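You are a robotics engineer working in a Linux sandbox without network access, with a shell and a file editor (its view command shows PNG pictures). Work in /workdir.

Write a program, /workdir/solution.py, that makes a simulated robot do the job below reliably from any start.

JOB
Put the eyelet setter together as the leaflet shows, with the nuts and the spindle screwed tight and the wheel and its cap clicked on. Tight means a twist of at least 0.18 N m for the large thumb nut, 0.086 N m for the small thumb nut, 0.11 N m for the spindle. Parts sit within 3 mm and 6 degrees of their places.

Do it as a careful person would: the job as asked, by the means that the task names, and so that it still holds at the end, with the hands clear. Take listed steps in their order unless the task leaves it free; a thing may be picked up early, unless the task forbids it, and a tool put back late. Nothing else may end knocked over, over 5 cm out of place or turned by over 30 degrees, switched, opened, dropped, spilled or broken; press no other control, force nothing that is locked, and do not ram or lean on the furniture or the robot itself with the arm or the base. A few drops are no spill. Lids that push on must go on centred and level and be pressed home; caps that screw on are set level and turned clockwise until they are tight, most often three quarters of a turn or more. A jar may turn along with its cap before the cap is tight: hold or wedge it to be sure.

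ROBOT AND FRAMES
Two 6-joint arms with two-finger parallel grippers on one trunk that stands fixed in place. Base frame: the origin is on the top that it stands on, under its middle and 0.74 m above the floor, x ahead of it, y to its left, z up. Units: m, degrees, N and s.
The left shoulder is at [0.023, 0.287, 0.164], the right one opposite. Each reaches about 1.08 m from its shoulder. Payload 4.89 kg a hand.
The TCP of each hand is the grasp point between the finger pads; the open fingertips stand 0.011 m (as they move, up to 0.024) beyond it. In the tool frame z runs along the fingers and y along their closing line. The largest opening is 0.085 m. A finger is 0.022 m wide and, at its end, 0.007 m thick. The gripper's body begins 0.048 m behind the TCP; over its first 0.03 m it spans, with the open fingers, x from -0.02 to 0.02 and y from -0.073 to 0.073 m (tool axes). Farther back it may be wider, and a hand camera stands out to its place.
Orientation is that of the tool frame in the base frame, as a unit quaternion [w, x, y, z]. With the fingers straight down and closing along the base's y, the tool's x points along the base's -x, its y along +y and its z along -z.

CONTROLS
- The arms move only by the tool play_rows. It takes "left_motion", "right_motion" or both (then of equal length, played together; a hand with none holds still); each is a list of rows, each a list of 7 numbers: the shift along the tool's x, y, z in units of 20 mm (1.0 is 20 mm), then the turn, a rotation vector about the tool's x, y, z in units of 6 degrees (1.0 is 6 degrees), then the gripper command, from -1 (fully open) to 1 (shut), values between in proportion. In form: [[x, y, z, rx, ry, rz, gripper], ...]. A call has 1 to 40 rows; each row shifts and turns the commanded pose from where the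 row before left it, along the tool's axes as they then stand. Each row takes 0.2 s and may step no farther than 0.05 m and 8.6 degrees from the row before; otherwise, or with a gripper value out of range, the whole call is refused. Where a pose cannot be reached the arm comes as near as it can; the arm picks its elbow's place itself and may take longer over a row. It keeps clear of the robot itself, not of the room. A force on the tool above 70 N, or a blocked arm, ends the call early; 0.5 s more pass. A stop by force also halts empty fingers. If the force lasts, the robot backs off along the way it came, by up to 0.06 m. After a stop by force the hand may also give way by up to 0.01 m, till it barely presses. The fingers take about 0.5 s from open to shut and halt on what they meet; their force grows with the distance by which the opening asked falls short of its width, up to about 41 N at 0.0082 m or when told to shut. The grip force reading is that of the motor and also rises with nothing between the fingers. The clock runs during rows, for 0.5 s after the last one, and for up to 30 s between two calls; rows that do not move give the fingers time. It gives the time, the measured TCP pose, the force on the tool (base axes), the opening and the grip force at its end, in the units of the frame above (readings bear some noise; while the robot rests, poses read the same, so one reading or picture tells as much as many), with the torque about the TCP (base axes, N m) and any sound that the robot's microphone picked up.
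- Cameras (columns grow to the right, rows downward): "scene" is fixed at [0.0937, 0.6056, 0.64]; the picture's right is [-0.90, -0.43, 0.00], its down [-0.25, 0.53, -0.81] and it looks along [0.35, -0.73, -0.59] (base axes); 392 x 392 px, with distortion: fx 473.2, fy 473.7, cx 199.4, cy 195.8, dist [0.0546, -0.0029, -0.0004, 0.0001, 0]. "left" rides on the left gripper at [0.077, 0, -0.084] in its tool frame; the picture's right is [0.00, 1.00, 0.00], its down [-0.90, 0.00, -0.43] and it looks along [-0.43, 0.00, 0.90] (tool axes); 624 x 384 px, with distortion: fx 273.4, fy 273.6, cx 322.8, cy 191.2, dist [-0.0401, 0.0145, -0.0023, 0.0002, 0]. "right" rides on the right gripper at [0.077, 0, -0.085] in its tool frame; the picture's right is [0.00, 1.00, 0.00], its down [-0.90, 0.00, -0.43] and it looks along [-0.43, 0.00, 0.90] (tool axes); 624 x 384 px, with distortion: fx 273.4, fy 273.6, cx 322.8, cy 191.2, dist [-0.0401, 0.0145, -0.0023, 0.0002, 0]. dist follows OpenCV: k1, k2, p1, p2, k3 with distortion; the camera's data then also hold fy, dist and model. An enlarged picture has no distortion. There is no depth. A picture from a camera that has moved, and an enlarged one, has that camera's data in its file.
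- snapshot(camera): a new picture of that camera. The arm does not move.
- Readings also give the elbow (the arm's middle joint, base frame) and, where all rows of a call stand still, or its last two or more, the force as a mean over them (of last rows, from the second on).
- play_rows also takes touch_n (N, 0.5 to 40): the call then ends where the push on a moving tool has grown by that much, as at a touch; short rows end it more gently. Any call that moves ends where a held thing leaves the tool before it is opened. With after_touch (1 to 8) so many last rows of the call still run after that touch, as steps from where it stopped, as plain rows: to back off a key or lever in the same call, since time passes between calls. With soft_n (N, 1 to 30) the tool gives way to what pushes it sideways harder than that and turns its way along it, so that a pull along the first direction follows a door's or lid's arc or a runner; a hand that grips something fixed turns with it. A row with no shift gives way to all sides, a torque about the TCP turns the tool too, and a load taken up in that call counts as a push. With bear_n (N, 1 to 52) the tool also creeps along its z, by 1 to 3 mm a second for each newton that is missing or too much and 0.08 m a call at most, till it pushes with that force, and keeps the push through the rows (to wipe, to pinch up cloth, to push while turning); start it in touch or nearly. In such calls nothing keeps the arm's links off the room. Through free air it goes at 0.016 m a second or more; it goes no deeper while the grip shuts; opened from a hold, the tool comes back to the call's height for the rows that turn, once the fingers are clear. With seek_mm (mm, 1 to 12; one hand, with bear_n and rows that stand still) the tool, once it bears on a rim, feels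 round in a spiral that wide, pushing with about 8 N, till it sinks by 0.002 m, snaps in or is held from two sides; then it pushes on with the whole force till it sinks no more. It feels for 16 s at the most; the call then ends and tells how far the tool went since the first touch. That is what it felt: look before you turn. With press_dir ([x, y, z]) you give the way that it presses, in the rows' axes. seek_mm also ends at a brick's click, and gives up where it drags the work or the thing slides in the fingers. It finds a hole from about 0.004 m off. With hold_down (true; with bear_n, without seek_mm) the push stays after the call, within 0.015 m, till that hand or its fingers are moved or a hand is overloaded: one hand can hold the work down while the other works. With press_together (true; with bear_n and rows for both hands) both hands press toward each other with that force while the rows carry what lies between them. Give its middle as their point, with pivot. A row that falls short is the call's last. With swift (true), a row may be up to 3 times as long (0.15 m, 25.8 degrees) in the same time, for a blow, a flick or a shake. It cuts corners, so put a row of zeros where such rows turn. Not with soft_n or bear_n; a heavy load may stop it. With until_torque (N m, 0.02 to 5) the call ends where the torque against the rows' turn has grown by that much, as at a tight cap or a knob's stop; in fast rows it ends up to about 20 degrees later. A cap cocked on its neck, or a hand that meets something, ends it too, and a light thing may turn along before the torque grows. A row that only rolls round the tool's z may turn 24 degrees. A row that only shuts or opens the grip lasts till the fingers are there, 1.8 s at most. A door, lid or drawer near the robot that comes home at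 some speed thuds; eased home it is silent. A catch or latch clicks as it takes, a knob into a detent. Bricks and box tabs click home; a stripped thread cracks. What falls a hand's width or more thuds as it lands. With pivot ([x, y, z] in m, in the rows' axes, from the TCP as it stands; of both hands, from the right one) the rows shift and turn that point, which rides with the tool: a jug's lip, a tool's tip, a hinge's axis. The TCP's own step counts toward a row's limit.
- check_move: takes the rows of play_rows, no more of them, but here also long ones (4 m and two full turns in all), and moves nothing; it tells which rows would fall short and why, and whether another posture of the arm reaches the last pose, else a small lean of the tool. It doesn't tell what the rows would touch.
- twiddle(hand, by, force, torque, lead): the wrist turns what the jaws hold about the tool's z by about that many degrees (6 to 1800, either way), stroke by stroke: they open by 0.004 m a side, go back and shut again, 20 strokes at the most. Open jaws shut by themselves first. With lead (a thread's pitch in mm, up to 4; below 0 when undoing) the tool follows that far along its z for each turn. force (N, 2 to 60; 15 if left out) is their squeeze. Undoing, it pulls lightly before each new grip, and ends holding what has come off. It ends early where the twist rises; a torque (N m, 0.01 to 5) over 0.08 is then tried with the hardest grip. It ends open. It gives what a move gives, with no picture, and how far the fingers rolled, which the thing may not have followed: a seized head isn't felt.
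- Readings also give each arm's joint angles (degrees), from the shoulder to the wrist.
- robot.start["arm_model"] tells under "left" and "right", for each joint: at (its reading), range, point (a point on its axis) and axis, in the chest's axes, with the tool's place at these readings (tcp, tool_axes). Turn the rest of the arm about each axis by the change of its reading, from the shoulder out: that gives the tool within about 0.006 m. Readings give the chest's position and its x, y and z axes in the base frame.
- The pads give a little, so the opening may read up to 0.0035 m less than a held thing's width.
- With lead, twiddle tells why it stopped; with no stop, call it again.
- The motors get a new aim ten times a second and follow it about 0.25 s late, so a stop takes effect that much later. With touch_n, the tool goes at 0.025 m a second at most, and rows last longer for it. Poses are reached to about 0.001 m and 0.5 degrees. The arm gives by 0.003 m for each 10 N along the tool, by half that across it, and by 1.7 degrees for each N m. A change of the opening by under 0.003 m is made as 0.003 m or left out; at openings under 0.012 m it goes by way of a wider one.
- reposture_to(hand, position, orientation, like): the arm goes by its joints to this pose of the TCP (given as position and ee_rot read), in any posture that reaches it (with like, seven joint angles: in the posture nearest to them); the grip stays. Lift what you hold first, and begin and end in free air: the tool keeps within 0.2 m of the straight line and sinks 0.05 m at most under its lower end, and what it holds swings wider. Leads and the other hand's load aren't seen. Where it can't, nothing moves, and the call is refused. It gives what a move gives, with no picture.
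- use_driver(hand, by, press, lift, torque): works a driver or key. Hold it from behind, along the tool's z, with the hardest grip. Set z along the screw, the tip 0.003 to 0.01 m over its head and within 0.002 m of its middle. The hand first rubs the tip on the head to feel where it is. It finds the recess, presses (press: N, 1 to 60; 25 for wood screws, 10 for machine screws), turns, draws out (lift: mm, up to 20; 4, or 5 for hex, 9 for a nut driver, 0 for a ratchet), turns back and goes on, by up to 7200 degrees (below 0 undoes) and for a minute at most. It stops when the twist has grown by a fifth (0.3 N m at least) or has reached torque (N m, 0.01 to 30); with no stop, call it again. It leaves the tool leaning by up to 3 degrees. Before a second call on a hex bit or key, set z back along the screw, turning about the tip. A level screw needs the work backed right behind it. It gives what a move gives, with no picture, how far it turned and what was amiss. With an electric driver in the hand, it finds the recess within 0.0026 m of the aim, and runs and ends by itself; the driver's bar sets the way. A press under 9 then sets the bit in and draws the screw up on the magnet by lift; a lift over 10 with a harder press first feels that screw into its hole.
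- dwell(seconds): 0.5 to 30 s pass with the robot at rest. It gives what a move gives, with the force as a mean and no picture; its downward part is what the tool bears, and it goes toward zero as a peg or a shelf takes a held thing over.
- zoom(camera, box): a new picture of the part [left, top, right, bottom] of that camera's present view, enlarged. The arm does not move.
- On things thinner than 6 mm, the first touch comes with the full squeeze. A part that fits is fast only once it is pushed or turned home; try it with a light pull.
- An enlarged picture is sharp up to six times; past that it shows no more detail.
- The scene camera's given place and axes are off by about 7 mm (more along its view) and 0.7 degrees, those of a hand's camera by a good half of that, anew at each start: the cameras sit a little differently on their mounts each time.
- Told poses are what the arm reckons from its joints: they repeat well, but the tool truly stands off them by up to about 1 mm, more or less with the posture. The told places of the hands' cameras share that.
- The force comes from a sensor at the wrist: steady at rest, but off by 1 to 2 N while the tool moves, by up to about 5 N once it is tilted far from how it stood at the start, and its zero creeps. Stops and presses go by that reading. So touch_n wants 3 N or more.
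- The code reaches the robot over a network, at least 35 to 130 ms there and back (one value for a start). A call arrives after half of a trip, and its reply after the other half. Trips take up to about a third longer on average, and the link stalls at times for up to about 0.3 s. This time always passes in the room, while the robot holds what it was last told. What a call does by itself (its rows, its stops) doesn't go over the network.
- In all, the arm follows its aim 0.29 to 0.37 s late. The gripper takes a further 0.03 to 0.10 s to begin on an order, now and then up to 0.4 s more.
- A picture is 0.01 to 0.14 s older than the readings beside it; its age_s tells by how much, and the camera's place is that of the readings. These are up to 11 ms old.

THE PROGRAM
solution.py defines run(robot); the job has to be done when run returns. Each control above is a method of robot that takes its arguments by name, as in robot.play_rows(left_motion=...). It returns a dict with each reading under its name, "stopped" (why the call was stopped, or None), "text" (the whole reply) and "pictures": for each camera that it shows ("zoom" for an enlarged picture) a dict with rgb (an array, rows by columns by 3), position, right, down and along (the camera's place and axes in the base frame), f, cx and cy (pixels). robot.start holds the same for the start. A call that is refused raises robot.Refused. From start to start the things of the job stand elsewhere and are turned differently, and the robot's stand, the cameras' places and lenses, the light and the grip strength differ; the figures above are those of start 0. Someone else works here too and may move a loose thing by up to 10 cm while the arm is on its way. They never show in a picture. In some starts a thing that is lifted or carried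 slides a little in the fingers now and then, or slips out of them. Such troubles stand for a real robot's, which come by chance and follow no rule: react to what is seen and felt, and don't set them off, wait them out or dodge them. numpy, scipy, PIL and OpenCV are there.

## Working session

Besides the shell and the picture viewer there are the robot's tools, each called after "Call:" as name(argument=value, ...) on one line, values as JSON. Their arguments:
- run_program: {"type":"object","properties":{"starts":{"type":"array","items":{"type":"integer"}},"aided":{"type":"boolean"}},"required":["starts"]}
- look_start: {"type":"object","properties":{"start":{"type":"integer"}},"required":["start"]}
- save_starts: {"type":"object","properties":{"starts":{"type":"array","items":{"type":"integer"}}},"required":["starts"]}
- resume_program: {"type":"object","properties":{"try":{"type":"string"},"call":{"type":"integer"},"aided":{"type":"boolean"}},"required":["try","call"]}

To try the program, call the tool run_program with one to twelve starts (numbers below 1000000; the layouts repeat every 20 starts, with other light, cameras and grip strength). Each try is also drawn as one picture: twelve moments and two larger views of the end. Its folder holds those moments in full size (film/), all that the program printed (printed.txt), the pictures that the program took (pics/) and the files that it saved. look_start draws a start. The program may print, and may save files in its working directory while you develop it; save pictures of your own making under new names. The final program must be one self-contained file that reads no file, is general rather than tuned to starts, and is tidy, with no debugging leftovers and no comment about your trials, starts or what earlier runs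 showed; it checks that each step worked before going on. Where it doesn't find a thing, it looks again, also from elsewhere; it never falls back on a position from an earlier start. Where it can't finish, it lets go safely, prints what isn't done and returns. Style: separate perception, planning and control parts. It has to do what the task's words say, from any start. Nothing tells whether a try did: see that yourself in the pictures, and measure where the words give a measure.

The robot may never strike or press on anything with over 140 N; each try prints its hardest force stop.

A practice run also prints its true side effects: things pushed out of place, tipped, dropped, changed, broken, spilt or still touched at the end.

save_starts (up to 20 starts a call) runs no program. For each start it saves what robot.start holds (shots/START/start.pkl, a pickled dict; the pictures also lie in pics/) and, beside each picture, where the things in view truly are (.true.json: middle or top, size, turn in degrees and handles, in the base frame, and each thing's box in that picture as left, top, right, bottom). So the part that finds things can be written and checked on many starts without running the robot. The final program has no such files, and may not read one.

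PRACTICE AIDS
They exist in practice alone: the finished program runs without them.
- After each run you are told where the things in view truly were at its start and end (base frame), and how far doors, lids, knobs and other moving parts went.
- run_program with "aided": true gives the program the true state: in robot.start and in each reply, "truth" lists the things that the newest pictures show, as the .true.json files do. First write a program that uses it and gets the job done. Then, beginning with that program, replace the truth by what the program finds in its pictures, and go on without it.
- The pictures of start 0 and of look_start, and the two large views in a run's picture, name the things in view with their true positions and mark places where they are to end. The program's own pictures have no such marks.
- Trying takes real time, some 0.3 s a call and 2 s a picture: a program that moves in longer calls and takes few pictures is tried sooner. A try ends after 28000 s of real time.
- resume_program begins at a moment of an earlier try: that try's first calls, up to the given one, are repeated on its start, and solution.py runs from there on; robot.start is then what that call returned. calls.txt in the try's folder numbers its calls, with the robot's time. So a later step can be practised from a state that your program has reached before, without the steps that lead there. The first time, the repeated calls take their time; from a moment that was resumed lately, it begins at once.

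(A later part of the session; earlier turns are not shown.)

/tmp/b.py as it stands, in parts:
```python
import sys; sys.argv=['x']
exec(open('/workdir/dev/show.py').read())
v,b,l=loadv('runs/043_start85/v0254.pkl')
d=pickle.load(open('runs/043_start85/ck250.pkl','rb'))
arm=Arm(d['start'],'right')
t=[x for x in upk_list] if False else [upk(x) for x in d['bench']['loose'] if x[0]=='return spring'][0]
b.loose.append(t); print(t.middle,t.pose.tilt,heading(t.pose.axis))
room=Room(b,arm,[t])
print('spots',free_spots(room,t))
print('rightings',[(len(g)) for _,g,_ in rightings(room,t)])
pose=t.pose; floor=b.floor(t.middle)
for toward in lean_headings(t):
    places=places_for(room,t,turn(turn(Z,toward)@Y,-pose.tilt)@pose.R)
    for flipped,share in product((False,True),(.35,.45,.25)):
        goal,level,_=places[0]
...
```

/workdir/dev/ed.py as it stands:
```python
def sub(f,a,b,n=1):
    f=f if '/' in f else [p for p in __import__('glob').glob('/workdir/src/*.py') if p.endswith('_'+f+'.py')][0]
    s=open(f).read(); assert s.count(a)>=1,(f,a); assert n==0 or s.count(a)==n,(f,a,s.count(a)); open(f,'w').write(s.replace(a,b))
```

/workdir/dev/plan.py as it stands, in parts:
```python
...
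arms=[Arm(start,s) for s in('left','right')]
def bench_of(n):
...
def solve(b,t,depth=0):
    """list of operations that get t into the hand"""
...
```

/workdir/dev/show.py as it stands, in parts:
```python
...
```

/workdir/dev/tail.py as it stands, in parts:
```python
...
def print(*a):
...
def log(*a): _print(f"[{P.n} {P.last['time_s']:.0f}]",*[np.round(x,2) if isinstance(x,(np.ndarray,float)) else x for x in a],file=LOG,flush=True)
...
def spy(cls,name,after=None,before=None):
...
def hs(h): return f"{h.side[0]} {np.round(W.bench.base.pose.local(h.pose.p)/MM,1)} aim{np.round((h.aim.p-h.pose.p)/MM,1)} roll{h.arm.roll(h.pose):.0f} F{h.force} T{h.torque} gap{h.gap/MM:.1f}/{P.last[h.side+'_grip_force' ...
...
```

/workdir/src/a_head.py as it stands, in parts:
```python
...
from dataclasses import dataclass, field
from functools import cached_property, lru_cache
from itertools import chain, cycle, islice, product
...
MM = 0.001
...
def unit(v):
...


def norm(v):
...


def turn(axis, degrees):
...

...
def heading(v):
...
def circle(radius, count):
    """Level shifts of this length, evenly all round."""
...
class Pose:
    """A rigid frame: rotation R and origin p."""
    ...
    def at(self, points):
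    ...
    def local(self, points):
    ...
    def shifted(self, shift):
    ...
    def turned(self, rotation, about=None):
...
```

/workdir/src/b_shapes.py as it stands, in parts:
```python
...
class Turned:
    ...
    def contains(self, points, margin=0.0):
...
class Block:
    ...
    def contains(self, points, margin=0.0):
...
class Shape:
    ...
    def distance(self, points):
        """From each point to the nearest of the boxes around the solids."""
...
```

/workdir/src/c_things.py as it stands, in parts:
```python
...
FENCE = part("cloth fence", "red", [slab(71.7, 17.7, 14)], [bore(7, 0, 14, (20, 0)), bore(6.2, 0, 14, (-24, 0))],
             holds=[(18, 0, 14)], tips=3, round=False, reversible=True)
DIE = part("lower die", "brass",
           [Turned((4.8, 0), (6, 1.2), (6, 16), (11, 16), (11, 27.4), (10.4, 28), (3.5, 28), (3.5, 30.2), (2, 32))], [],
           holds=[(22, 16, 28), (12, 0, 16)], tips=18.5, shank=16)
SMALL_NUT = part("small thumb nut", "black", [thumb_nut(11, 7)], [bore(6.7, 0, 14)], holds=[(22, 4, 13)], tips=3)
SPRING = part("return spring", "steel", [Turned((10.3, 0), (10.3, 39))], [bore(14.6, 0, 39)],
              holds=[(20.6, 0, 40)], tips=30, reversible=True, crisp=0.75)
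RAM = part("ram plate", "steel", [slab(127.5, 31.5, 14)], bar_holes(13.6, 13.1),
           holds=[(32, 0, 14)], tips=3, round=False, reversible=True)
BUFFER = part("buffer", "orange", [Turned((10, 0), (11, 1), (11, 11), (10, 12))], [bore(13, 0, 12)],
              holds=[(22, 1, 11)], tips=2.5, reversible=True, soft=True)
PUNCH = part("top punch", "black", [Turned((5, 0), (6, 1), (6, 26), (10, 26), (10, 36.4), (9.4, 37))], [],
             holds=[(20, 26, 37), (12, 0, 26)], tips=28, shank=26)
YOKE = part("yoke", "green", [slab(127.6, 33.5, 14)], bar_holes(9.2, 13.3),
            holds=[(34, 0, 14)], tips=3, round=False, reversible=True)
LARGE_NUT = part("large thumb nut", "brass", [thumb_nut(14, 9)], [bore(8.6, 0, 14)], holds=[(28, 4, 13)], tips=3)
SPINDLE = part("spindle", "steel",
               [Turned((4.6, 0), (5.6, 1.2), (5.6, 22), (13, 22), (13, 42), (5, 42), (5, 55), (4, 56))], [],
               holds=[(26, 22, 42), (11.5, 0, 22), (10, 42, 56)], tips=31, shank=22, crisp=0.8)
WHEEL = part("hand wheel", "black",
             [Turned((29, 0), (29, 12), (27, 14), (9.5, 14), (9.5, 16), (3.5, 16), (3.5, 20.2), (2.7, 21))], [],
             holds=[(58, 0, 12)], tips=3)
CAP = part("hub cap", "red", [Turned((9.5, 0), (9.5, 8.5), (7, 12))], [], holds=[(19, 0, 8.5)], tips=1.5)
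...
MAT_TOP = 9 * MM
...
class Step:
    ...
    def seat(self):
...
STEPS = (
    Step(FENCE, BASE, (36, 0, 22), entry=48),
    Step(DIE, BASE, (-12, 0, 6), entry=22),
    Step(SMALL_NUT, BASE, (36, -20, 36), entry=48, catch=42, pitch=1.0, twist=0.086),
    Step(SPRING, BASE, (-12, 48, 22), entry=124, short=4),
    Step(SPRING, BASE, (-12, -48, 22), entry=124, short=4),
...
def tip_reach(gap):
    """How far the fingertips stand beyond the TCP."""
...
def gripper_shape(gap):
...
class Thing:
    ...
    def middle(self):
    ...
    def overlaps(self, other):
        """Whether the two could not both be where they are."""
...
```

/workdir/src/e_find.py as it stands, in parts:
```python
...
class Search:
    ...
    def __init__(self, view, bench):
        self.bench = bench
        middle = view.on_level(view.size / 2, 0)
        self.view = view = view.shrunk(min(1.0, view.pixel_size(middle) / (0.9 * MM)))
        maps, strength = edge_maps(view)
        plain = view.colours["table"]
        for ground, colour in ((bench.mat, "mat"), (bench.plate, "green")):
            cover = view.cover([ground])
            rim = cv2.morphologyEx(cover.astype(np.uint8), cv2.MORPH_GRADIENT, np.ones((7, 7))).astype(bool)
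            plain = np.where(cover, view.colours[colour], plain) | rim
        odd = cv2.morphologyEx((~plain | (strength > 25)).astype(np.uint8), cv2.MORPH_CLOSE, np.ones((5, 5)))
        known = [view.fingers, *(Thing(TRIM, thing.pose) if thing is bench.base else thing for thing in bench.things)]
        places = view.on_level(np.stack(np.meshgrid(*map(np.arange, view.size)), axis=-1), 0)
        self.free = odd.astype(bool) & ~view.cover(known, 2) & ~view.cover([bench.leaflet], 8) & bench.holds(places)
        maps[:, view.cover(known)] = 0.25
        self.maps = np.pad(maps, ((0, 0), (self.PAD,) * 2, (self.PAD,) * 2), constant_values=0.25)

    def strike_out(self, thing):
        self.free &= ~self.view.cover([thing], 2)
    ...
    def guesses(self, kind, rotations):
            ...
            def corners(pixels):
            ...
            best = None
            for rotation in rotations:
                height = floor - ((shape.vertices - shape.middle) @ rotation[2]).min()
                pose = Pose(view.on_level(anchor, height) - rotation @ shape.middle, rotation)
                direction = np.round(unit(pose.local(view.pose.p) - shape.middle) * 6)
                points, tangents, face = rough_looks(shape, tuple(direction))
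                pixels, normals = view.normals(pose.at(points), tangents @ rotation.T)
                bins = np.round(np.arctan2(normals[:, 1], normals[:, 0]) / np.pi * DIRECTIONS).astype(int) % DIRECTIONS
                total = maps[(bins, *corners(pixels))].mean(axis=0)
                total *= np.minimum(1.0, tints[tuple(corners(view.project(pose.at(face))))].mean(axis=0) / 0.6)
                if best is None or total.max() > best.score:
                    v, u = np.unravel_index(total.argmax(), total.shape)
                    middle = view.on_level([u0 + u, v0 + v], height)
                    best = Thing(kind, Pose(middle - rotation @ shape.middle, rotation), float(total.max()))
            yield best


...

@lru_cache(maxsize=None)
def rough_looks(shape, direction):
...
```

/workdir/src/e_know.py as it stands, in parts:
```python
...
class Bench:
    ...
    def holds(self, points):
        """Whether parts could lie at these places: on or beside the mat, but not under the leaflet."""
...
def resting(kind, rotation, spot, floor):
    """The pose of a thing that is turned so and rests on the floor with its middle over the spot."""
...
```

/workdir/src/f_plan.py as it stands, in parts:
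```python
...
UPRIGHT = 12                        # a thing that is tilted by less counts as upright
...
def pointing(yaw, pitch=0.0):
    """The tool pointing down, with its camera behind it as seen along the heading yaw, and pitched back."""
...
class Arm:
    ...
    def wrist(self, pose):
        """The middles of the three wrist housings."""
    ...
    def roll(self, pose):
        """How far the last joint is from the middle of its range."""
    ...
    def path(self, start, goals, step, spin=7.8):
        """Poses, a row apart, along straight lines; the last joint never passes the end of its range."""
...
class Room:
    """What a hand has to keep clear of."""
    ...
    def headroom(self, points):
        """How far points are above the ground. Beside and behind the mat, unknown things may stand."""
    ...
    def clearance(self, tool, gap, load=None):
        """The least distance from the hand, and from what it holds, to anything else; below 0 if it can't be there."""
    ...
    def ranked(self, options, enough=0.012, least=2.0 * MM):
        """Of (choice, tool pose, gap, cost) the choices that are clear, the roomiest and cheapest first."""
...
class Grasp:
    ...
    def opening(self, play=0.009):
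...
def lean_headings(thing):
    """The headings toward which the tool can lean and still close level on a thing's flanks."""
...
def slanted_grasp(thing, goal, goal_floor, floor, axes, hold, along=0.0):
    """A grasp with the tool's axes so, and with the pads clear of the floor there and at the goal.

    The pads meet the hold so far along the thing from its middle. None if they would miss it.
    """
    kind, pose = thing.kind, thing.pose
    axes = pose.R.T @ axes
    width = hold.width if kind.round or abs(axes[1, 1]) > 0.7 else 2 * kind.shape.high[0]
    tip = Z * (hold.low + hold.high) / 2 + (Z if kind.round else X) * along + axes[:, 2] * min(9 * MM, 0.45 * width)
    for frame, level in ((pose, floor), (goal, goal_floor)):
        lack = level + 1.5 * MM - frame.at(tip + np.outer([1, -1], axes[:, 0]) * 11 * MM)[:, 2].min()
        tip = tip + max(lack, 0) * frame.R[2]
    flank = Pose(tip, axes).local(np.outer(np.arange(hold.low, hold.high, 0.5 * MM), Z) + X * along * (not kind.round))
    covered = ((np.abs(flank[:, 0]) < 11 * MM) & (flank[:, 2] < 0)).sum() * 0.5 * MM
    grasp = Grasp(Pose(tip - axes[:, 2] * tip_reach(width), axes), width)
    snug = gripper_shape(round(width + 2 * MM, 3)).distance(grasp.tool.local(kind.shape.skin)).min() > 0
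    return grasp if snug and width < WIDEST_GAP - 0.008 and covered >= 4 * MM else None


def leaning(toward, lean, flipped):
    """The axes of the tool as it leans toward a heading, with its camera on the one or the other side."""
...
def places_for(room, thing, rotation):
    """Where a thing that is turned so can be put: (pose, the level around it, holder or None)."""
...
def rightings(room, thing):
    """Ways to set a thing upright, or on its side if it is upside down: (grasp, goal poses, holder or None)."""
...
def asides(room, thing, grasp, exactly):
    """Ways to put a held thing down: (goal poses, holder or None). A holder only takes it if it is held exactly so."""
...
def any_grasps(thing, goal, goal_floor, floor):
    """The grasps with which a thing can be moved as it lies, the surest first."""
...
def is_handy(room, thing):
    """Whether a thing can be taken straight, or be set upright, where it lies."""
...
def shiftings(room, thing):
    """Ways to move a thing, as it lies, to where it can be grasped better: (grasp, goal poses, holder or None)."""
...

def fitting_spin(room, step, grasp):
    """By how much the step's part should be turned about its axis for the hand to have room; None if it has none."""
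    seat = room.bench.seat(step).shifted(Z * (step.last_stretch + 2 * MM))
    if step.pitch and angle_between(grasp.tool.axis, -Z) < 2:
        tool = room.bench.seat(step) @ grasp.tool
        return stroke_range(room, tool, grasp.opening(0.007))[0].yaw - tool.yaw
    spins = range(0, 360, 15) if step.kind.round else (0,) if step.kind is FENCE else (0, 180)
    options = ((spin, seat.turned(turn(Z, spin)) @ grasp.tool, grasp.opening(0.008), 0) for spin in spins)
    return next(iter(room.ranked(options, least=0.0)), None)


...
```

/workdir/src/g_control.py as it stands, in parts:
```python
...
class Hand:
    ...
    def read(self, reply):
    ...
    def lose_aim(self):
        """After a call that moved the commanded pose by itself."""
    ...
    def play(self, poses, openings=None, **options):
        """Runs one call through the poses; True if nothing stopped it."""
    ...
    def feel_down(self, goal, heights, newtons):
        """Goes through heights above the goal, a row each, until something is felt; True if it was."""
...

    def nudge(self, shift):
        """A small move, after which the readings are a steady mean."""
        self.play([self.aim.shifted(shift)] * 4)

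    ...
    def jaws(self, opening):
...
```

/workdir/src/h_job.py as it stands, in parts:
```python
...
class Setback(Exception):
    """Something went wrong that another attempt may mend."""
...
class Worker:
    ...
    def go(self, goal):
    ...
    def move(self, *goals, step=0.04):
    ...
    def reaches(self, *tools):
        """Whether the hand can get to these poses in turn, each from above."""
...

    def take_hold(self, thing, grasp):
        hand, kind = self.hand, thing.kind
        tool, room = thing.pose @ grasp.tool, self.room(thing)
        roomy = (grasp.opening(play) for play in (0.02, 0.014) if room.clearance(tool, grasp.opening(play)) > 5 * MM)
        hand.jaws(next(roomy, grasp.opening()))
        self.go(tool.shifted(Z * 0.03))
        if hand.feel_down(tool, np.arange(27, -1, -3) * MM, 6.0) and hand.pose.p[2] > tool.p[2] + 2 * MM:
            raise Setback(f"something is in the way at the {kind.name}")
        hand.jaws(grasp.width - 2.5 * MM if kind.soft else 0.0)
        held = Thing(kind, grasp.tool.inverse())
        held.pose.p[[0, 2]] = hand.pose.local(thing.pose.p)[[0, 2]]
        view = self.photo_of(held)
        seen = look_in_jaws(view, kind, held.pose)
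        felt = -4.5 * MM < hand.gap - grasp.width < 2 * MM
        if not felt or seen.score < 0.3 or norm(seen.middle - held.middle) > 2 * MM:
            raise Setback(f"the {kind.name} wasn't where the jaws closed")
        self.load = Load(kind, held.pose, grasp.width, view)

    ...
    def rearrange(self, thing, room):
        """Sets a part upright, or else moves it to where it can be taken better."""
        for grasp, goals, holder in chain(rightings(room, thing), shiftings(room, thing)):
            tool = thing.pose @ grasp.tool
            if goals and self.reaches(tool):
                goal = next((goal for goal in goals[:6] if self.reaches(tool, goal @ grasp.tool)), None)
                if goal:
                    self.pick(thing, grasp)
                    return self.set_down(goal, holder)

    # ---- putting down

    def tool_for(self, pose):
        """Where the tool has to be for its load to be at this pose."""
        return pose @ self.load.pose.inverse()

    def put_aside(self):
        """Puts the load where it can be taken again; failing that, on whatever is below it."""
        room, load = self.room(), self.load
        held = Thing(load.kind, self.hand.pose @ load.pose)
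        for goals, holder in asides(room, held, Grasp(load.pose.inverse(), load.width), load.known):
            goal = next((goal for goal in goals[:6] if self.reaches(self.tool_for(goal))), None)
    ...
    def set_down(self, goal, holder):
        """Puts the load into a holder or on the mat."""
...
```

```bash
cd /workdir && export OMP_NUM_THREADS=1; cat >> /tmp/b.py <<'E'
def why(tool,gap):
    shape=gripper_shape(round(gap,3))
    r=[(round(shape.distance(tool.local(x.skin)).min()/MM,1),x.kind.name) for x in b.things if x is not t]
    w=arm.wrist(tool)
    return sorted(r)[:2],'wrist',round((np.linalg.norm(room.tall[:,None]-w,axis=2).min()-.06)/MM),'roll',round(arm.roll(tool)),'head',round((room.headroom(tool.at(shape.vertices))).min()/MM,1)
for flipped,share in product((False,True),(.35,.45,.25)):
    goal,level,_=places[0]
    g=slanted_grasp(t,goal,level,floor,leaning(toward,share*pose.tilt,flipped),t.kind.holds[0]); print(flipped,share,why(pose@g.tool,g.opening()))
goal,level,_=places_for(room,t,t.pose.R)[0]
for along,lean,flipped in product((0,6*MM,-6*MM),(0,15,-15),(False,True)):
    g=slanted_grasp(t,goal,level,floor,leaning(toward,lean,flipped),t.kind.holds[0],along)
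    print(along,lean,flipped,g and (round(room.clearance(pose@g.tool,g.opening())/MM,1),why(pose@g.tool,g.opening())))
E
python3 /tmp/b.py | tail -n 24
```

```text
False 0.35 ([(np.float64(1.0), 'yoke'), (np.float64(16.5), 'base')], 'wrist', 51, 'roll', 75, 'head', np.float64(1.9))
False 0.45 ([(np.float64(-3.9), 'base'), (np.float64(1.0), 'yoke')], 'wrist', 31, 'roll', 71, 'head', np.float64(1.9))
False 0.25 ([(np.float64(1.0), 'yoke'), (np.float64(30.4), 'holder')], 'wrist', 74, 'roll', 80, 'head', np.float64(1.9))
True 0.35 ([(np.float64(-4.9), 'base'), (np.float64(1.0), 'yoke')], 'wrist', 51, 'roll', -105, 'head', np.float64(1.9))
True 0.45 ([(np.float64(-25.6), 'base'), (np.float64(1.0), 'yoke')], 'wrist', 31, 'roll', -109, 'head', np.float64(-0.0))
True 0.25 ([(np.float64(-4.1), 'base'), (np.float64(1.0), 'yoke')], 'wrist', 74, 'roll', -100, 'head', np.float64(1.9))
0 0 False (1.0, ([(np.float64(1.0), 'yoke'), (np.float64(24.2), 'holder')], 'wrist', 140, 'roll', 93, 'head', np.float64(2.0)))
0 0 True (1.0, ([(np.float64(1.0), 'yoke'), (np.float64(24.2), 'holder')], 'wrist', 140, 'roll', -87, 'head', np.float64(2.0)))
0 15 False (1.0, ([(np.float64(1.0), 'yoke'), (np.float64(30.5), 'holder')], 'wrist', 95, 'roll', 84, 'head', np.float64(2.0)))
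0 15 True (1.0, ([(np.float64(1.0), 'yoke'), (np.float64(5.1), 'base')], 'wrist', 95, 'roll', -96, 'head', np.float64(2.0)))
0 -15 False (1.0, ([(np.float64(1.0), 'yoke'), (np.float64(19.4), 'holder')], 'wrist', 186, 'roll', 103, 'head', np.float64(2.0)))
0 -15 True (1.0, ([(np.float64(1.0), 'yoke'), (np.float64(19.4), 'holder')], 'wrist', 186, 'roll', -77, 'head', np.float64(2.0)))
0.006 0 False (1.0, ([(np.float64(1.0), 'yoke'), (np.float64(29.1), 'holder')], 'wrist', 135, 'roll', 92, 'head', np.float64(2.0)))
0.006 0 True (1.0, ([(np.float64(1.0), 'yoke'), (np.float64(29.1), 'holder')], 'wrist', 135, 'roll', -88, 'head', np.float64(2.0)))
0.006 15 False (1.0, ([(np.float64(1.0), 'yoke'), (np.float64(30.7), 'holder')], 'wrist', 93, 'roll', 83, 'head', np.float64(2.0)))
0.006 15 True (-0.4, ([(np.float64(-0.4), 'base'), (np.float64(1.0), 'yoke')], 'wrist', 93, 'roll', -97, 'head', np.float64(2.0)))
0.006 -15 False (1.0, ([(np.float64(1.0), 'yoke'), (np.float64(24.1), 'holder')], 'wrist', 181, 'roll', 102, 'head', np.float64(2.0)))
0.006 -15 True (1.0, ([(np.float64(1.0), 'yoke'), (np.float64(24.1), 'holder')], 'wrist', 181, 'roll', -78, 'head', np.float64(2.0)))
-0.006 0 False (1.0, ([(np.float64(1.0), 'yoke'), (np.float64(19.6), 'holder')], 'wrist', 144, 'roll', 94, 'head', np.float64(2.0)))
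-0.006 0 True (1.0, ([(np.float64(1.0), 'yoke'), (np.float64(19.6), 'holder')], 'wrist', 144, 'roll', -86, 'head', np.float64(2.0)))
-0.006 15 False (1.0, ([(np.float64(1.0), 'yoke'), (np.float64(26.5), 'holder')], 'wrist', 98, 'roll', 85, 'head', np.float64(2.0)))
-0.006 15 True (1.0, ([(np.float64(1.0), 'yoke'), (np.float64(10.5), 'base')], 'wrist', 98, 'roll', -95, 'head', np.float64(2.0)))
-0.006 -15 False (1.0, ([(np.float64(1.0), 'yoke'), (np.float64(15.1), 'holder')], 'wrist', 191, 'roll', 104, 'head', np.float64(2.0)))
-0.006 -15 True (1.0, ([(np.float64(1.0), 'yoke'), (np.float64(15.1), 'holder')], 'wrist', 191, 'roll', -76, 'head', np.float64(2.0)))
```

```bash
cd /workdir && cat dev/plan.py
```

```text
exec(open('/workdir/dev/h.py').read())
start=pickle.load(open('shots/0/start.pkl','rb'))
arms=[Arm(start,s) for s in('left','right')]
def bench_of(n):
    f=f'dev/bench{n}.pkl'
    d=pickle.load(open(f,'rb')); K=dict(NAMES,holder=HOLDER)
    b=Bench(Pose(*d['base']),[a.foot for a in arms])
    T=[Thing(K[k],Pose(p,R)) for k,p,R in d['things']]
    b.holders=[t for t in T if t.kind is HOLDER]; b.loose=[right_way_up(t) for t in T if t.kind is not HOLDER]
    return b
def solve(b,t,depth=0):
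    """list of operations that get t into the hand"""
    for arm in sorted(arms,key=lambda a:-a.outward*t.middle[1]):
        if norm((t.middle-arm.foot)[:2])>.72: continue
        room=Room(b,arm,[t])
        if not approaches(room,t): continue
        if straight_grasps(room,t): return ['pick']
        if depth<3:
            for name,ways in(('right',rightings),('shift',shiftings)):
                for g,goals,h in ways(room,t):
                    if goals:
                        t.pose=goals[0]; r=solve(b,t,depth+1); return [f'{name}{g.width/MM:.0f}']+r
    return ['FAIL']
if __name__=='__main__':
  rng=np.random.default_rng(int(sys.argv[1])); moved=int(sys.argv[1])>0
  for n in map(int,sys.argv[2:]):
    b=bench_of(n); out=[]; t0=time.time()
    for st in STEPS:
        t=next(t for t in b.loose if t.kind is st.kind)
        if moved and st.kind is not DIE:
            for _ in range(50):
                d=turn(Z,rng.uniform(0,360))@X*rng.uniform(.03,.1); m=t.middle+d
                c=Thing(t.kind,resting(t.kind,turn(Z,rng.uniform(-30,30))@t.pose.R,m,b.floor(m)))
                P=np.vstack([o.skin for o in b.things if o is not t])
                if t.kind.shape.distance(c.pose.local(P)).min()>.012 and len({b.floor(p) for p in c.skin[::7]})==1: t.pose=c.pose; break
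        where=np.round(t.middle[:2],3); r=solve(b,t)
        if 'FAIL' in r or len(r)>3 or not moved and r[0] in('shift20','shift10'): out.append((st.kind.name,where.tolist(),r))
        b.loose.remove(t); b.fitted.append(Thing(st.kind,b.seat(st)))
    print(n,f'{time.time()-t0:.0f}s',out,flush=True)
```

```bash
cd /workdir && uptime && cat > /tmp/e.py <<'E'
exec(open('/workdir/dev/ed.py').read())
sub('find','''        self.maps = np.pad(maps, ((0, 0), (self.PAD,) * 2, (self.PAD,) * 2), constant_values=0.25)
''','''        maps = np.pad(maps, ((0, 0), (self.PAD,) * 2, (self.PAD,) * 2), constant_values=0.25)
        self.maps = np.round(255 * maps).astype(np.uint8)
''')
sub('find','''total = maps[(bins, *corners(pixels))].mean(axis=0)''','''total = maps[(bins, *corners(pixels))].mean(axis=0) / 255''')
sub('plan','''def fitting_spin(''','''def shoves(room, thing):
    """Ways to push a hemmed-in thing into the open with shut fingers, the best first: (tool behind it, its shift)."""
    shape, skin, floor = thing.kind.shape, thing.skin, room.bench.floor(thing.middle)
    around = room.points[np.linalg.norm(room.points - thing.middle, axis=1) < shape.radius + 0.13]
    options = []
    for way, yaw in product(circle(1.0, 24), (0, 180, 90, -90)):
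        in_line = np.abs(np.cross(way, skin - thing.middle)[:, 2]) < 15 * MM
        behind = ((thing.middle - skin[in_line]) @ way).max() + (17 if yaw % 180 else 14) * MM
        spot = thing.middle - way * behind
        tool = Pose([*spot[:2], floor + 3 * MM + tip_reach(0)], pointing(heading(way) + yaw))
        for length in np.arange(0, 0.085, 0.01):
            shift = way * length
            near = thing.pose.shifted(shift).local(around)
            blocked = shape.contains(near, -MM).any() or (room.bench.floor(skin + shift) > floor).any()
            if room.clearance(tool.shifted(shift), 0.0) < 1.5 * MM or length and blocked:
                break
            if length > 0.015:
                space = shape.distance(near).min(initial=0.035) - 0.02 * (room.bench.floor(skin + shift) < floor).any()
                options.append((space - 0.1 * length, tool, shift))
    return [(tool, shift) for _, tool, shift in sorted(options, key=lambda option: -option[0])]


def fitting_spin(''')
E
python3 /tmp/e.py; cat > dev/crowd.py <<'E'
import sys; A=sys.argv[1:]; sys.argv=['x']
exec(open('/workdir/dev/plan.py').read().split("if __name__")[0])
def solve2(b,t,depth=0):
    r=[]
    for k in range(4):
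        s=solve(b,t); r+=s
        if 'FAIL' not in s: return r
        for arm in sorted(arms,key=lambda a:-a.outward*t.middle[1]):
            if norm((t.middle-arm.foot)[:2])>.72: continue
            t0=time.time(); sh=shoves(Room(b,arm,[t]),t)
            if sh: t.pose=t.pose.shifted(sh[0][1]); r[-1]=f'shove{norm(sh[0][1])/MM:.0f}({time.time()-t0:.0f}s)'; break
        else: return r
    return r+['FAIL']
rng=np.random.default_rng(int(A[0])); tot=Counter()
for it in range(int(A[1])):
    n=int(rng.integers(20)); b=bench_of(n); i=int(rng.integers(15))
    for st in STEPS[:i]:
        b.loose.remove(next(t for t in b.loose if t.kind is st.kind)); b.fitted.append(Thing(st.kind,b.seat(st)))
    t=next(t for t in b.loose if t.kind is STEPS[i].kind)
    P=np.vstack([o.skin for o in b.things if o is not t])
    from scipy.spatial import cKDTree; T=cKDTree(P)
    R0=t.pose.R
    if t.kind in(SPRING,PUNCH,DIE,BUFFER) and rng.random()<.6 or t.kind is DIE: R0=turn(Y,90)
    if t.kind in(LARGE_NUT,SMALL_NUT,CAP,WHEEL) and rng.random()<.2: R0=turn(Y,180)
    for _ in range(400):
        m=b.mat.pose.at([rng.uniform(-.26,.08),rng.uniform(-.33,.33),0])
        c=Thing(t.kind,resting(t.kind,turn(Z,rng.uniform(0,360))@R0,m,b.floor(m)))
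        g=T.query(c.skin)[0].min()
        if .002<g<.022 and set(np.round(b.floor(c.skin),3))=={.009} and not any(c.overlaps(o) for o in b.things if o is not t): break
    else: continue
    t.pose=c.pose; where=np.round(t.middle[:2],3).tolist(); tilt=round(t.pose.tilt)
    r=solve2(b,t); k='FAIL' if 'FAIL' in r else 'shove' if any('shove' in x for x in r) else 'ok'; tot[k,g>.012]+=1
    if k!='ok': print(it,n,t.kind.name,tilt,where,f'gap{g/MM:.0f}',r,flush=True)
print(sorted(tot.items()))
E
export OMP_NUM_THREADS=1; (timeout 560 python3 dev/crowd.py 1 70 > /tmp/a.txt 2>&1 & timeout 560 python3 dev/crowd.py 2 70 > /tmp/b.txt 2>&1; wait); cat /tmp/a.txt /tmp/b.txt | cut -c1-150
```

```text
 17:15:29 up 14:14,  0 users,  load average: 0.10, 0.19, 1.22
1 16 top punch 90 [0.457, -0.063] gap9 ['shove60(4s)', 'shift20', 'right20', 'pick']
9 12 ram plate 0 [0.415, -0.078] gap9 ['shove20(3s)', 'shove20(4s)', 'shove20(3s)', 'shove20(3s)', 'FAIL']
16 3 return spring 90 [0.424, -0.241] gap13 ['shove50(6s)', 'right21', 'pick']
17 3 buffer 90 [0.229, 0.176] gap9 ['shove40(2s)', 'right22', 'pick']
22 19 buffer 90 [0.482, 0.054] gap14 ['shove20(9s)', 'shift22', 'right22', 'pick']
27 10 buffer 90 [0.456, -0.066] gap5 ['FAIL']
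29 8 return spring 90 [0.47, 0.257] gap3 ['shove70(1s)', 'shift21', 'right21', 'pick']
32 19 buffer 90 [0.527, -0.263] gap6 ['shove40(1s)', 'shift22', 'right22', 'pick']
33 17 large thumb nut 51 [0.375, -0.133] gap4 ['FAIL']
48 16 hub cap 0 [0.353, -0.177] gap2 ['FAIL']
58 10 top punch 90 [0.475, 0.004] gap7 ['shove20(4s)', 'shove20(3s)', 'shove20(3s)', 'shove20(3s)', 'FAIL']
```

```bash
cd /workdir && cat > /tmp/e.py <<'E'
exec(open('/workdir/dev/ed.py').read())
s=open('/workdir/src/f_plan.py').read()
a=s.index('def shoves('); b=s.index('def fitting_spin(')
s=s[:a]+'''def elbow_room(room, thing):
    """How much room a hand has around a thing. Tall neighbours count as nearer than they are."""
    points = room.points[np.linalg.norm(room.points - thing.middle, axis=1) < thing.kind.shape.radius + 0.2]
    level = np.c_[points[:, :2], np.full(len(points), thing.middle[2])]
    return (thing.kind.shape.distance(thing.pose.local(level)) - 0.5 * np.minimum(points[:, 2], 0.13)).min(initial=0.03)


def shoves(room, thing):
    """Ways to push a hemmed-in thing into the open with shut fingers, the best first: (tool behind it, its shift)."""
    skin, floor, options = thing.skin, room.bench.floor(thing.middle), []
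    for way in circle(1.0, 24):
        behind = ((thing.middle - skin) @ way)[np.abs(np.cross(way, skin - thing.middle)[:, 2]) < 15 * MM].max()
        tools = []
        for yaw, lean in product((0, 180, 90, -90), (0, 20, -20)):
            axes = pointing(heading(way) + yaw, lean)
            tip = thing.middle - way * (behind + (17 if yaw % 180 else 14) * MM)
            tip[2] = floor + 3 * MM + 11 * MM * abs(axes[2, 0])
            tools += [Pose(tip - axes[:, 2] * tip_reach(0), axes)] * int(axes[:, 2] @ way > -0.1)
        for length in np.arange(0, 0.085, 0.01):
            there = Thing(thing.kind, thing.pose.shifted(way * length))
            floors = room.bench.floor(there.skin)
            if length and (floors.max() > floor or thing.kind.shape.contains(there.pose.local(room.points), -MM).any()):
                break
            tools = [tool for tool in tools if room.clearance(tool.shifted(way * length), 0.0) > 1.5 * MM]
            if tools and length > 0.015:
                merit = elbow_room(room, there) - 0.1 * length - 0.02 * (floors.min() < floor)
                options.append((merit, max(tools, key=lambda tool: tool.tilt), way * length))
    return [(tool, shift) for _, tool, shift in sorted(options, key=lambda option: -option[0])]


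'''+s[b:]
open('/workdir/src/f_plan.py','w').write(s)
sub('plan','''    The pads meet the hold so far along the thing from its middle. None if they would miss it.''','''    The pads meet the hold so far beside the thing's middle. None if they would miss it.''')
sub('plan','''    tip = Z * (hold.low + hold.high) / 2 + (Z if kind.round else X) * along + axes[:, 2] * min(9 * MM, 0.45 * width)
''','''    beside = np.cross(axes[:, 1], pose.R[2]) if kind.round else X
    tip = Z * (hold.low + hold.high) / 2 + beside * along + axes[:, 2] * min(9 * MM, 0.45 * width)
''')
E
python3 /tmp/e.py; export OMP_NUM_THREADS=1; (python3 dev/crowd.py 1 70 > /tmp/a.txt 2>&1 & python3 dev/crowd.py 2 70 > /tmp/b.txt 2>&1; wait); cat /tmp/a.txt /tmp/b.txt | cut -c1-150
```

```text
Still running in the background as job /tmp/bash_jobs.1000/1a2a88491b2e (pid 31310).
```

```bash
cd /workdir; ls /tmp/bash_jobs.1000/1a2a88491b2e; cat /tmp/bash_jobs.1000/1a2a88491b2e/rc 2>/dev/null; pgrep -af crowd.py; echo A; cut -c1-150 /tmp/a.txt; echo B; cut -c1-150 /tmp/b.txt; grep -n "def shoves\|def elbow_room\|beside = " src/f_plan.py
```

```text
pid
stderr
stdout
waiter
A
1 16 top punch 90 [0.457, -0.063] gap9 ['shove60(7s)', 'shift20', 'right20', 'pick']
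9 12 ram plate 0 [0.415, -0.078] gap9 ['shove30(4s)', 'shift32', 'pick']
16 3 return spring 90 [0.424, -0.241] gap13 ['shove70(12s)', 'right21', 'pick']
17 3 buffer 90 [0.229, 0.176] gap9 ['shove40(4s)', 'right22', 'pick']
22 19 buffer 90 [0.482, 0.054] gap14 ['shove30(15s)', 'shift22', 'right22', 'pick']
27 10 buffer 90 [0.456, -0.066] gap5 ['shove20(5s)', 'shift22', 'right22', 'pick']
29 8 return spring 90 [0.47, 0.257] gap3 ['shove70(2s)', 'shift21', 'right21', 'pick']
32 19 buffer 90 [0.527, -0.263] gap6 ['shove50(4s)', 'shift22', 'right22', 'pick']
33 17 large thumb nut 51 [0.375, -0.133] gap4 ['shove80(5s)', 'shove50(17s)', 'right28', 'pick']
48 16 hub cap 0 [0.353, -0.177] gap2 ['FAIL']
58 10 top punch 90 [0.475, 0.004] gap7 ['shove20(7s)', 'shove20(8s)', 'shove20(7s)', 'shove20(8s)', 'FAIL']
B
207:    beside = np.cross(axes[:, 1], pose.R[2]) if kind.round else X
310:def elbow_room(room, thing):
317:def shoves(room, thing):
```

```bash
cd /workdir && kill -- -$(cat /tmp/bash_jobs.1000/1a2a88491b2e/pid) 2>/dev/null; export OMP_NUM_THREADS=1; python3 - <<'E'
s=open('dev/crowd.py').read()
s=s.replace("    r=solve2(b,t);","    T0=time.time(); faulthandler.dump_traceback_later(90,exit=True); V and print('case',it,n,t.kind.name,tilt,where,flush=True)\n    r=solve2(b,t); r+=[f'T{time.time()-T0:.0f}']*(time.time()-T0>25);")
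s=s.replace("if k!='ok':","if k!='ok' or r[-1][0]=='T':").replace("import sys;","import sys,faulthandler; V=len(sys.argv)>3;")
open('dev/crowd.py','w').write(s)
E
timeout 400 python3 dev/crowd.py 2 70 v 2>&1 | tail -n 14 | cut -c1-150
```

```text
Thread 0x00007f048c329780 (most recent call first):
  File "src/f_plan.py", line 228 in free_spots
  File "src/f_plan.py", line 235 in places_on_mat
  File "src/f_plan.py", line 244 in places_for
  File "src/f_plan.py", line 252 in rightings
  File "src/f_plan.py", line 297 in <genexpr>
  File "src/f_plan.py", line 297 in is_handy
  File "src/f_plan.py", line 306 in <genexpr>
  File "src/f_plan.py", line 307 in shiftings
  File "<string>", line 20 in solve
  File "<string>", line 22 in solve
  File "/workdir/dev/crowd.py", line 6 in solve2
  File "/workdir/dev/crowd.py", line 33 in <module>
```

```bash
cd /workdir && export OMP_NUM_THREADS=1; sed -i 's/dump_traceback_later(90/dump_traceback_later(int(os.environ.get("TO",200))/' dev/crowd.py; TO=20 timeout 400 python3 dev/crowd.py 2 70 v 2>&1 | grep "^case" | tail -n 3; sed -n 222,308p src/f_plan.py
```

```text
case 6 3 buffer 0 [0.319, -0.338]
case 7 19 ram plate 0 [0.419, -0.182]
case 8 9 hub cap 180 [0.459, -0.0]


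def free_spots(room, thing):
    """Roomy places on the mat, the nearest to the thing first."""
    spots = room.bench.mat.pose.at(list(product(np.arange(-0.21, 0.02, 0.03), np.arange(-0.28, 0.29, 0.04), [MAT_TOP])))
    spots = [spot for spot in spots if 0.3 < norm((spot - room.arm.foot)[:2]) < 0.7]
    nearest = [np.linalg.norm((room.points - spot)[:, :2], axis=1).min() for spot in spots]
    roominess = [min(distance - thing.kind.shape.radius, 0.07) for distance in nearest]
    order = np.argsort([norm(spot - thing.middle) - 8 * space for spot, space in zip(spots, roominess)])
    return [spots[i] for i in order[:4] if roominess[i] > 0.015]


def places_on_mat(room, thing, rotation):
    return [(resting(thing.kind, rotation, spot, MAT_TOP), MAT_TOP, None) for spot in free_spots(room, thing)]


def places_for(room, thing, rotation):
    """Where a thing that is turned so can be put: (pose, the level around it, holder or None)."""
    bench, kind = room.bench, thing.kind
    if kind.shank and Pose(R=rotation).tilt < UPRIGHT:
        holders = sorted(bench.empty_holders(thing), key=lambda holder: norm(holder.middle - thing.middle))
        return [(Pose(bench.in_holder(kind, holder).p, rotation), holder.top, holder) for holder in holders]
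    return places_on_mat(room, thing, rotation)


def rightings(room, thing):
    """Ways to set a thing upright, or on its side if it is upside down: (grasp, goal poses, holder or None)."""
    pose, floor = thing.pose, room.bench.floor(thing.middle)
    swing = pose.tilt if pose.tilt < 110 else pose.tilt - 90
    for toward in lean_headings(thing) if swing > UPRIGHT else ():
        places = places_for(room, thing, turn(turn(Z, toward) @ Y, -swing) @ pose.R)
        for flipped, share, (goal, level, holder) in product((False, True), (0.35, 0.45, 0.25), places):
            axes = leaning(toward, share * swing, flipped)
            grasp = slanted_grasp(thing, goal, level, floor, axes, thing.kind.holds[0])
            if grasp and room.clearance(pose @ grasp.tool, grasp.opening()) > 3 * MM:
                yield grasp, spun(room, goal, grasp, holder), holder


def spun(room, goal, grasp, holder=None):
    """The goal, turned about the vertical in the ways that leave the hand room, the best first."""
    room = Room(room.bench, room.arm, [holder, *room.but]) if holder else room
    goals = [goal.turned(turn(Z, yaw)) for yaw in range(0, 360, 20)]
    return room.ranked(((goal, goal @ grasp.tool, grasp.opening(), 0) for goal in goals), enough=0.02, least=5 * MM)


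def asides(room, thing, grasp, exactly):
    """Ways to put a held thing down: (goal poses, holder or None). A holder only takes it if it is held exactly so."""
    places = places_for(room, thing, squared(thing)) if exactly else []
    for goal, _, holder in places + places_on_mat(room, thing, squared(thing)):
        yield spun(room, goal, grasp, holder), holder
    for goal, _, _ in places_on_mat(room, thing, thing.pose.R):
        yield spun(room, goal.shifted(Z * 5 * MM), grasp), None


def any_grasps(thing, goal, goal_floor, floor):
    """The grasps with which a thing can be moved as it lies, the surest first."""
    kind = thing.kind
    offsets = (0, 6 * MM, -6 * MM) if kind.round else (0, 0.015, -0.015, 0.03, -0.03)
    for hold, along, lean, toward, flipped in product(kind.holds, offsets, (0, 15, -15, 28, -28),
                                                      lean_headings(thing), (False, True)):
        yield slanted_grasp(thing, goal, goal_floor, floor, leaning(toward, lean, flipped), hold, along)
    if kind is SPINDLE and abs(thing.pose.tilt - 90) < UPRIGHT:
        yield from (endwise_grasp(thing, side) for side in (90, -90))


def endwise_grasp(thing, side):
    """A grasp on the end faces of the thickest part of a lying thing, above its thin ends."""
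    thick, thin = thing.kind.holds[:2]
    length = thick.high - thick.low
    place = thing.pose.at(Z * (thick.low + length / 2)) + Z * (thin.width / 2 + MM + tip_reach(length))
    return Grasp(thing.pose.inverse() @ Pose(place, pointing(heading(thing.pose.axis) + side)), length)


def is_handy(room, thing):
    """Whether a thing can be taken straight, or be set upright, where it lies."""
    return bool(straight_grasps(room, thing)) or any(goals for _, goals, _ in rightings(room, thing))


def shiftings(room, thing):
    """Ways to move a thing, as it lies, to where it can be grasped better: (grasp, goal poses, holder or None)."""
    for goal, level, holder in places_for(room, thing, thing.pose.R):
        for grasp in filter(None, any_grasps(thing, goal, level, room.bench.floor(thing.middle))):
            if room.clearance(thing.pose @ grasp.tool, grasp.opening()) > 1.5 * MM:
                moved = (Thing(thing.kind, pose) for pose in spun(room, goal, grasp, holder))
                better = (there.pose for there in moved if is_handy(room, there))
                yield grasp, list(islice(better, 3)), holder
```

```bash
cd /workdir && export OMP_NUM_THREADS=1; cat > dev/atti.py <<'E'
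import sys; sys.argv=['x']
exec(open('/workdir/dev/plan.py').read().split("if __name__")[0])
b=bench_of(9); b.loose=[]
arm=arms[1]
for kind in (FENCE,DIE,SMALL_NUT,SPRING,RAM,BUFFER,PUNCH,YOKE,LARGE_NUT,SPINDLE,WHEEL,CAP):
    out=[]
    for name,R in (('side',turn(Y if kind.round else X,90)),('down',turn(Y,180))):
        if kind.reversible and name=='down': continue
        t=Thing(kind,resting(kind,turn(Z,20)@R,np.array([.3,-.27,0]),MAT_TOP)); b.loose=[t]
        room=Room(b,arm,[t]); t0=time.time()
        r=[len(g) for _,g,_ in islice(rightings(room,t),3)]
        if not any(r):
            r=[]
            for yaw in range(0,360,45):
                t.pose=resting(kind,turn(Z,yaw)@R,np.array([.3,-.27,0]),MAT_TOP); r.append(is_handy(room,t))
        out.append((name,r,round(time.time()-t0,1)))
    print(kind.name,out,flush=True)
E
python3 dev/atti.py
```

```text
cloth fence [('side', [False, True, False, True, True, True, False, False], 2.1)]
lower die [('side', [True, True, True, True, False, False, False, True], 0.7), ('down', [True, True, True, True, True, True, True, True], 3.3)]
small thumb nut [('side', [False, True, True, True, False, False, False, True], 1.9), ('down', [False, False, False, False, False, False, False, False], 9.1)]
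return spring [('side', [True, True, True, True, False, False, False, True], 1.4)]
ram plate [('side', [False, False, False, False, False, False, False, False], 1.4)]
buffer [('side', [False, True, True, True, False, False, False, True], 1.5)]
top punch [('side', [False, True, True, True, False, False, False, True], 0.9), ('down', [False, False, False, False, False, False, False, False], 8.7)]
yoke [('side', [False, False, False, False, False, False, False, False], 1.4)]
large thumb nut [('side', [False, True, True, True, False, False, False, True], 1.9), ('down', [True, True, True, True, True, True, True, True], 3.4)]
spindle [('side', [True, True, True, True, False, False, False, True], 0.7), ('down', [True, True, True, True, True, True, True, True], 3.4)]
hand wheel [('side', [False, True, True, True, False, False, False, True], 1.9), ('down', [True, True, True, True, True, True, True, True], 2.5)]
hub cap [('side', [False, False, False, False, False, False, False, False], 1.2), ('down', [True, True, True, True, True, True, True, True], 3.2)]
```

```bash
cd /workdir && cat > /tmp/e.py <<'E'
exec(open('/workdir/dev/ed.py').read())
s=open('/workdir/src/f_plan.py').read()
a=s.index('def rightings('); b=s.index('def asides(')
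s=s[:a]+'''def rightings(room, thing):
    """Ways to set a thing upright, or on its side if it is upside down: (grasp, goal poses, holder or None)."""
    pose, floor = thing.pose, room.bench.floor(thing.middle)
    swing, holds, drops = pose.tilt, thing.kind.holds[:1], (0.0,)
    if pose.tilt > 110:
        swing, holds, drops = pose.tilt - 90, thing.kind.holds, (0.0, 4 * MM)
    for toward in lean_headings(thing) if swing > UPRIGHT else ():
        places = places_for(room, thing, turn(turn(Z, toward) @ Y, -swing) @ pose.R)
        for drop, hold, flipped, share, place in product(drops, holds, (False, True), (0.35, 0.45, 0.25), places):
            goal, level, holder = place[0].shifted(Z * drop), *place[1:]
            grasp = slanted_grasp(thing, goal, level, floor, leaning(toward, share * swing, flipped), hold)
            if grasp and room.clearance(pose @ grasp.tool, grasp.opening()) > 3 * MM:
                yield grasp, spun(room, goal, grasp, holder), holder


@lru_cache(maxsize=64)
def spins(pose):
    return [pose.turned(turn(Z, yaw)) for yaw in range(0, 360, 20)]


def spun(room, goal, grasp, holder=None):
    """The goal, turned about the vertical in the ways that leave the hand room, the best first."""
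    room = Room(room.bench, room.arm, [holder, *room.but]) if holder else room
    options = ((pose, pose @ grasp.tool, grasp.opening(), 0) for pose in spins(goal))
    return room.ranked(options, enough=0.02, least=5 * MM)


'''+s[b:]
a=s.index('def shiftings('); b=s.index('def fitting_spin(')
s=s[:a]+'''def shiftings(room, thing):
    """Ways to move a thing, as it lies, to where it can be grasped better: (grasp, goal poses, holder or None)."""
    handy = cache(lambda pose: is_handy(room, Thing(thing.kind, pose)))
    for goal, level, holder in places_for(room, thing, thing.pose.R):
        grasps = (grasp for grasp in any_grasps(thing, goal, level, room.bench.floor(thing.middle))
                  if grasp and room.clearance(thing.pose @ grasp.tool, grasp.opening()) > 1.5 * MM)
        for grasp in islice(grasps, 24):
            yield grasp, list(islice(filter(handy, spun(room, goal, grasp, holder)), 3)), holder


def elbow_room(room, thing):
    """How much room a hand has around a thing. Tall neighbours count as nearer than they are."""
    points = room.points[np.linalg.norm(room.points - thing.middle, axis=1) < thing.kind.shape.radius + 0.2]
    level = np.c_[points[:, :2], np.full(len(points), thing.middle[2])]
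    distances = thing.kind.shape.distance(thing.pose.local(level))
    return (distances - 0.5 * np.minimum(points[:, 2], 0.13)).min(initial=0.03)


def pushes(room, thing, way, height):
    """How far shut fingers, at this height over its floor, can push a thing one way: (merit, tool behind it, shift)."""
    skin, floor, tools = thing.skin - thing.middle, room.bench.floor(thing.middle), []
    behind = -(skin[np.abs(np.cross(way, skin)[:, 2]) < 15 * MM] @ way).min()
    for yaw, lean in product((0, 180, 90, -90), (0, 20, -20)):
        axes = pointing(heading(way) + yaw, lean)
        tip = thing.middle - way * (behind + (17 if yaw % 180 else 14) * MM)
        tip[2] = floor + height + 11 * MM * abs(axes[2, 0])
        if axes[:, 2] @ way > -0.1:
            tools.append(Pose(tip - axes[:, 2] * tip_reach(0), axes))
    for length in np.arange(0, 0.085, 0.01):
        there = Thing(thing.kind, thing.pose.shifted(way * length))
        floors = room.bench.floor(there.skin)
        blocked = floors.max() > floor or thing.kind.shape.contains(there.pose.local(room.points), -MM).any()
        tools = [tool for tool in tools if room.clearance(tool.shifted(way * length), 0.0) > 1.5 * MM]
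        if length and blocked or not tools:
            return
        if length > 0.015:
            merit = elbow_room(room, there) - 0.1 * length - 0.02 * (floors.min() < floor)
            yield merit, max(tools, key=lambda tool: tool.tilt), way * length


def shoves(room, thing):
    """Ways to push a thing that can't be grasped, the best first: (tool behind it, shift).

    A flat thing that stands on its edge is toppled onto its foot; any other is pushed into the open.
    """
    height, axis = thing.top - room.bench.floor(thing.middle), unit(thing.pose.axis * [1, 1, 0])
    choices = [(circle(1.0, 24), 3 * MM)]
    if abs(thing.pose.tilt - 90) < UPRIGHT and height > 1.2 * thing.kind.shape.high[2]:
        choices.insert(0, ([-axis, axis] if thing.kind.reversible else [-axis], 0.7 * height))
    for ways, level in choices:
        options = [push for way in ways for push in pushes(room, thing, way, level)]
        yield from ((tool, shift) for _, tool, shift in sorted(options, key=lambda option: -option[0]))


'''+s[b:]
open('/workdir/src/f_plan.py','w').write(s)
sub('head','from functools import cached_property, lru_cache','from functools import cache, cached_property, lru_cache')
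sub('find','@lru_cache(maxsize=None)','@cache')
sub('control','''    def nudge(self, shift):''','''    def push(self, shift, newtons):
        """Moves on gently by the shift, or until the way is blocked with this force; then draws back a little."""
        if not self.play(self.arm.path(self.aim, [self.aim.shifted(shift)], 4 * MM), touch_n=newtons):
            self.lose_aim()
        self.nudge(-3 * MM * unit(shift))

    def nudge(self, shift):''')
sub('job','''        self.go(tool.shifted(Z * 0.03))
        if hand.feel_down(tool, np.arange(27, -1, -3) * MM, 6.0) and hand.pose.p[2] > tool.p[2] + 2 * MM:
            raise Setback(f"something is in the way at the {kind.name}")
''','''        self.reach_down(tool, kind)
''')
sub('job','''    def take_hold(self, thing, grasp):''','''    def reach_down(self, tool, kind):
        """Brings the fingers down beside a part of that kind, the last stretch by feel."""
        hand = self.hand
        self.go(tool.shifted(Z * 0.03))
        if hand.feel_down(tool, np.arange(27, -1, -3) * MM, 6.0) and hand.pose.p[2] > tool.p[2] + 2 * MM:
            raise Setback(f"something is in the way at the {kind.name}")

    def take_hold(self, thing, grasp):''')
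sub('job','''                    return self.set_down(goal, holder)

    # ---- putting down''','''                    return self.set_down(goal, holder)
        for tool, shift in islice(shoves(room, thing), 12):
            if self.reaches(tool, tool.shifted(shift)):
                return self.shove(thing, tool, shift)

    def shove(self, thing, tool, shift):
        self.hand.jaws(0.0)
        self.reach_down(tool, thing.kind)
        self.hand.push(shift, 8.0)
        thing.pose = thing.pose.shifted((self.hand.pose.p - tool.p) * [1, 1, 0])
        self.move(self.hand.aim.shifted(Z * 0.04), step=0.015)

    # ---- putting down''')
E
python3 /tmp/e.py; sed -i 's/sh=shoves(Room(b,arm,\[t\]),t)/sh=list(islice(shoves(Room(b,arm,[t]),t),1))/' dev/crowd.py; cat >> dev/tail.py <<'E'
spy(Worker,'shove',lambda r,b,w,t,tool,s:log(' shoved',t.kind.name,s/MM,hs(w.hand)))
E
export OMP_NUM_THREADS=1; awk 'length>120 {print FILENAME":"FNR}' src/*.py; python3 dev/atti.py | grep "small\|punch\|cap"; sh dev/res.sh 043_start85 250 4 6
```

```text
small thumb nut [('side', [False, True, True, True, False, False, False, True], 2.3), ('down', [True, True, True, True, True, True, True, True], 5.5)]
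top punch [('side', [False, True, True, True, False, False, False, True], 1.1), ('down', [True, True, True, True, True, True, True, True], 6.1)]
hub cap [('side', [False, False, False, False, False, False, False, False], 1.4), ('down', [True, True, True, True, True, True, True, True], 4.1)]
```

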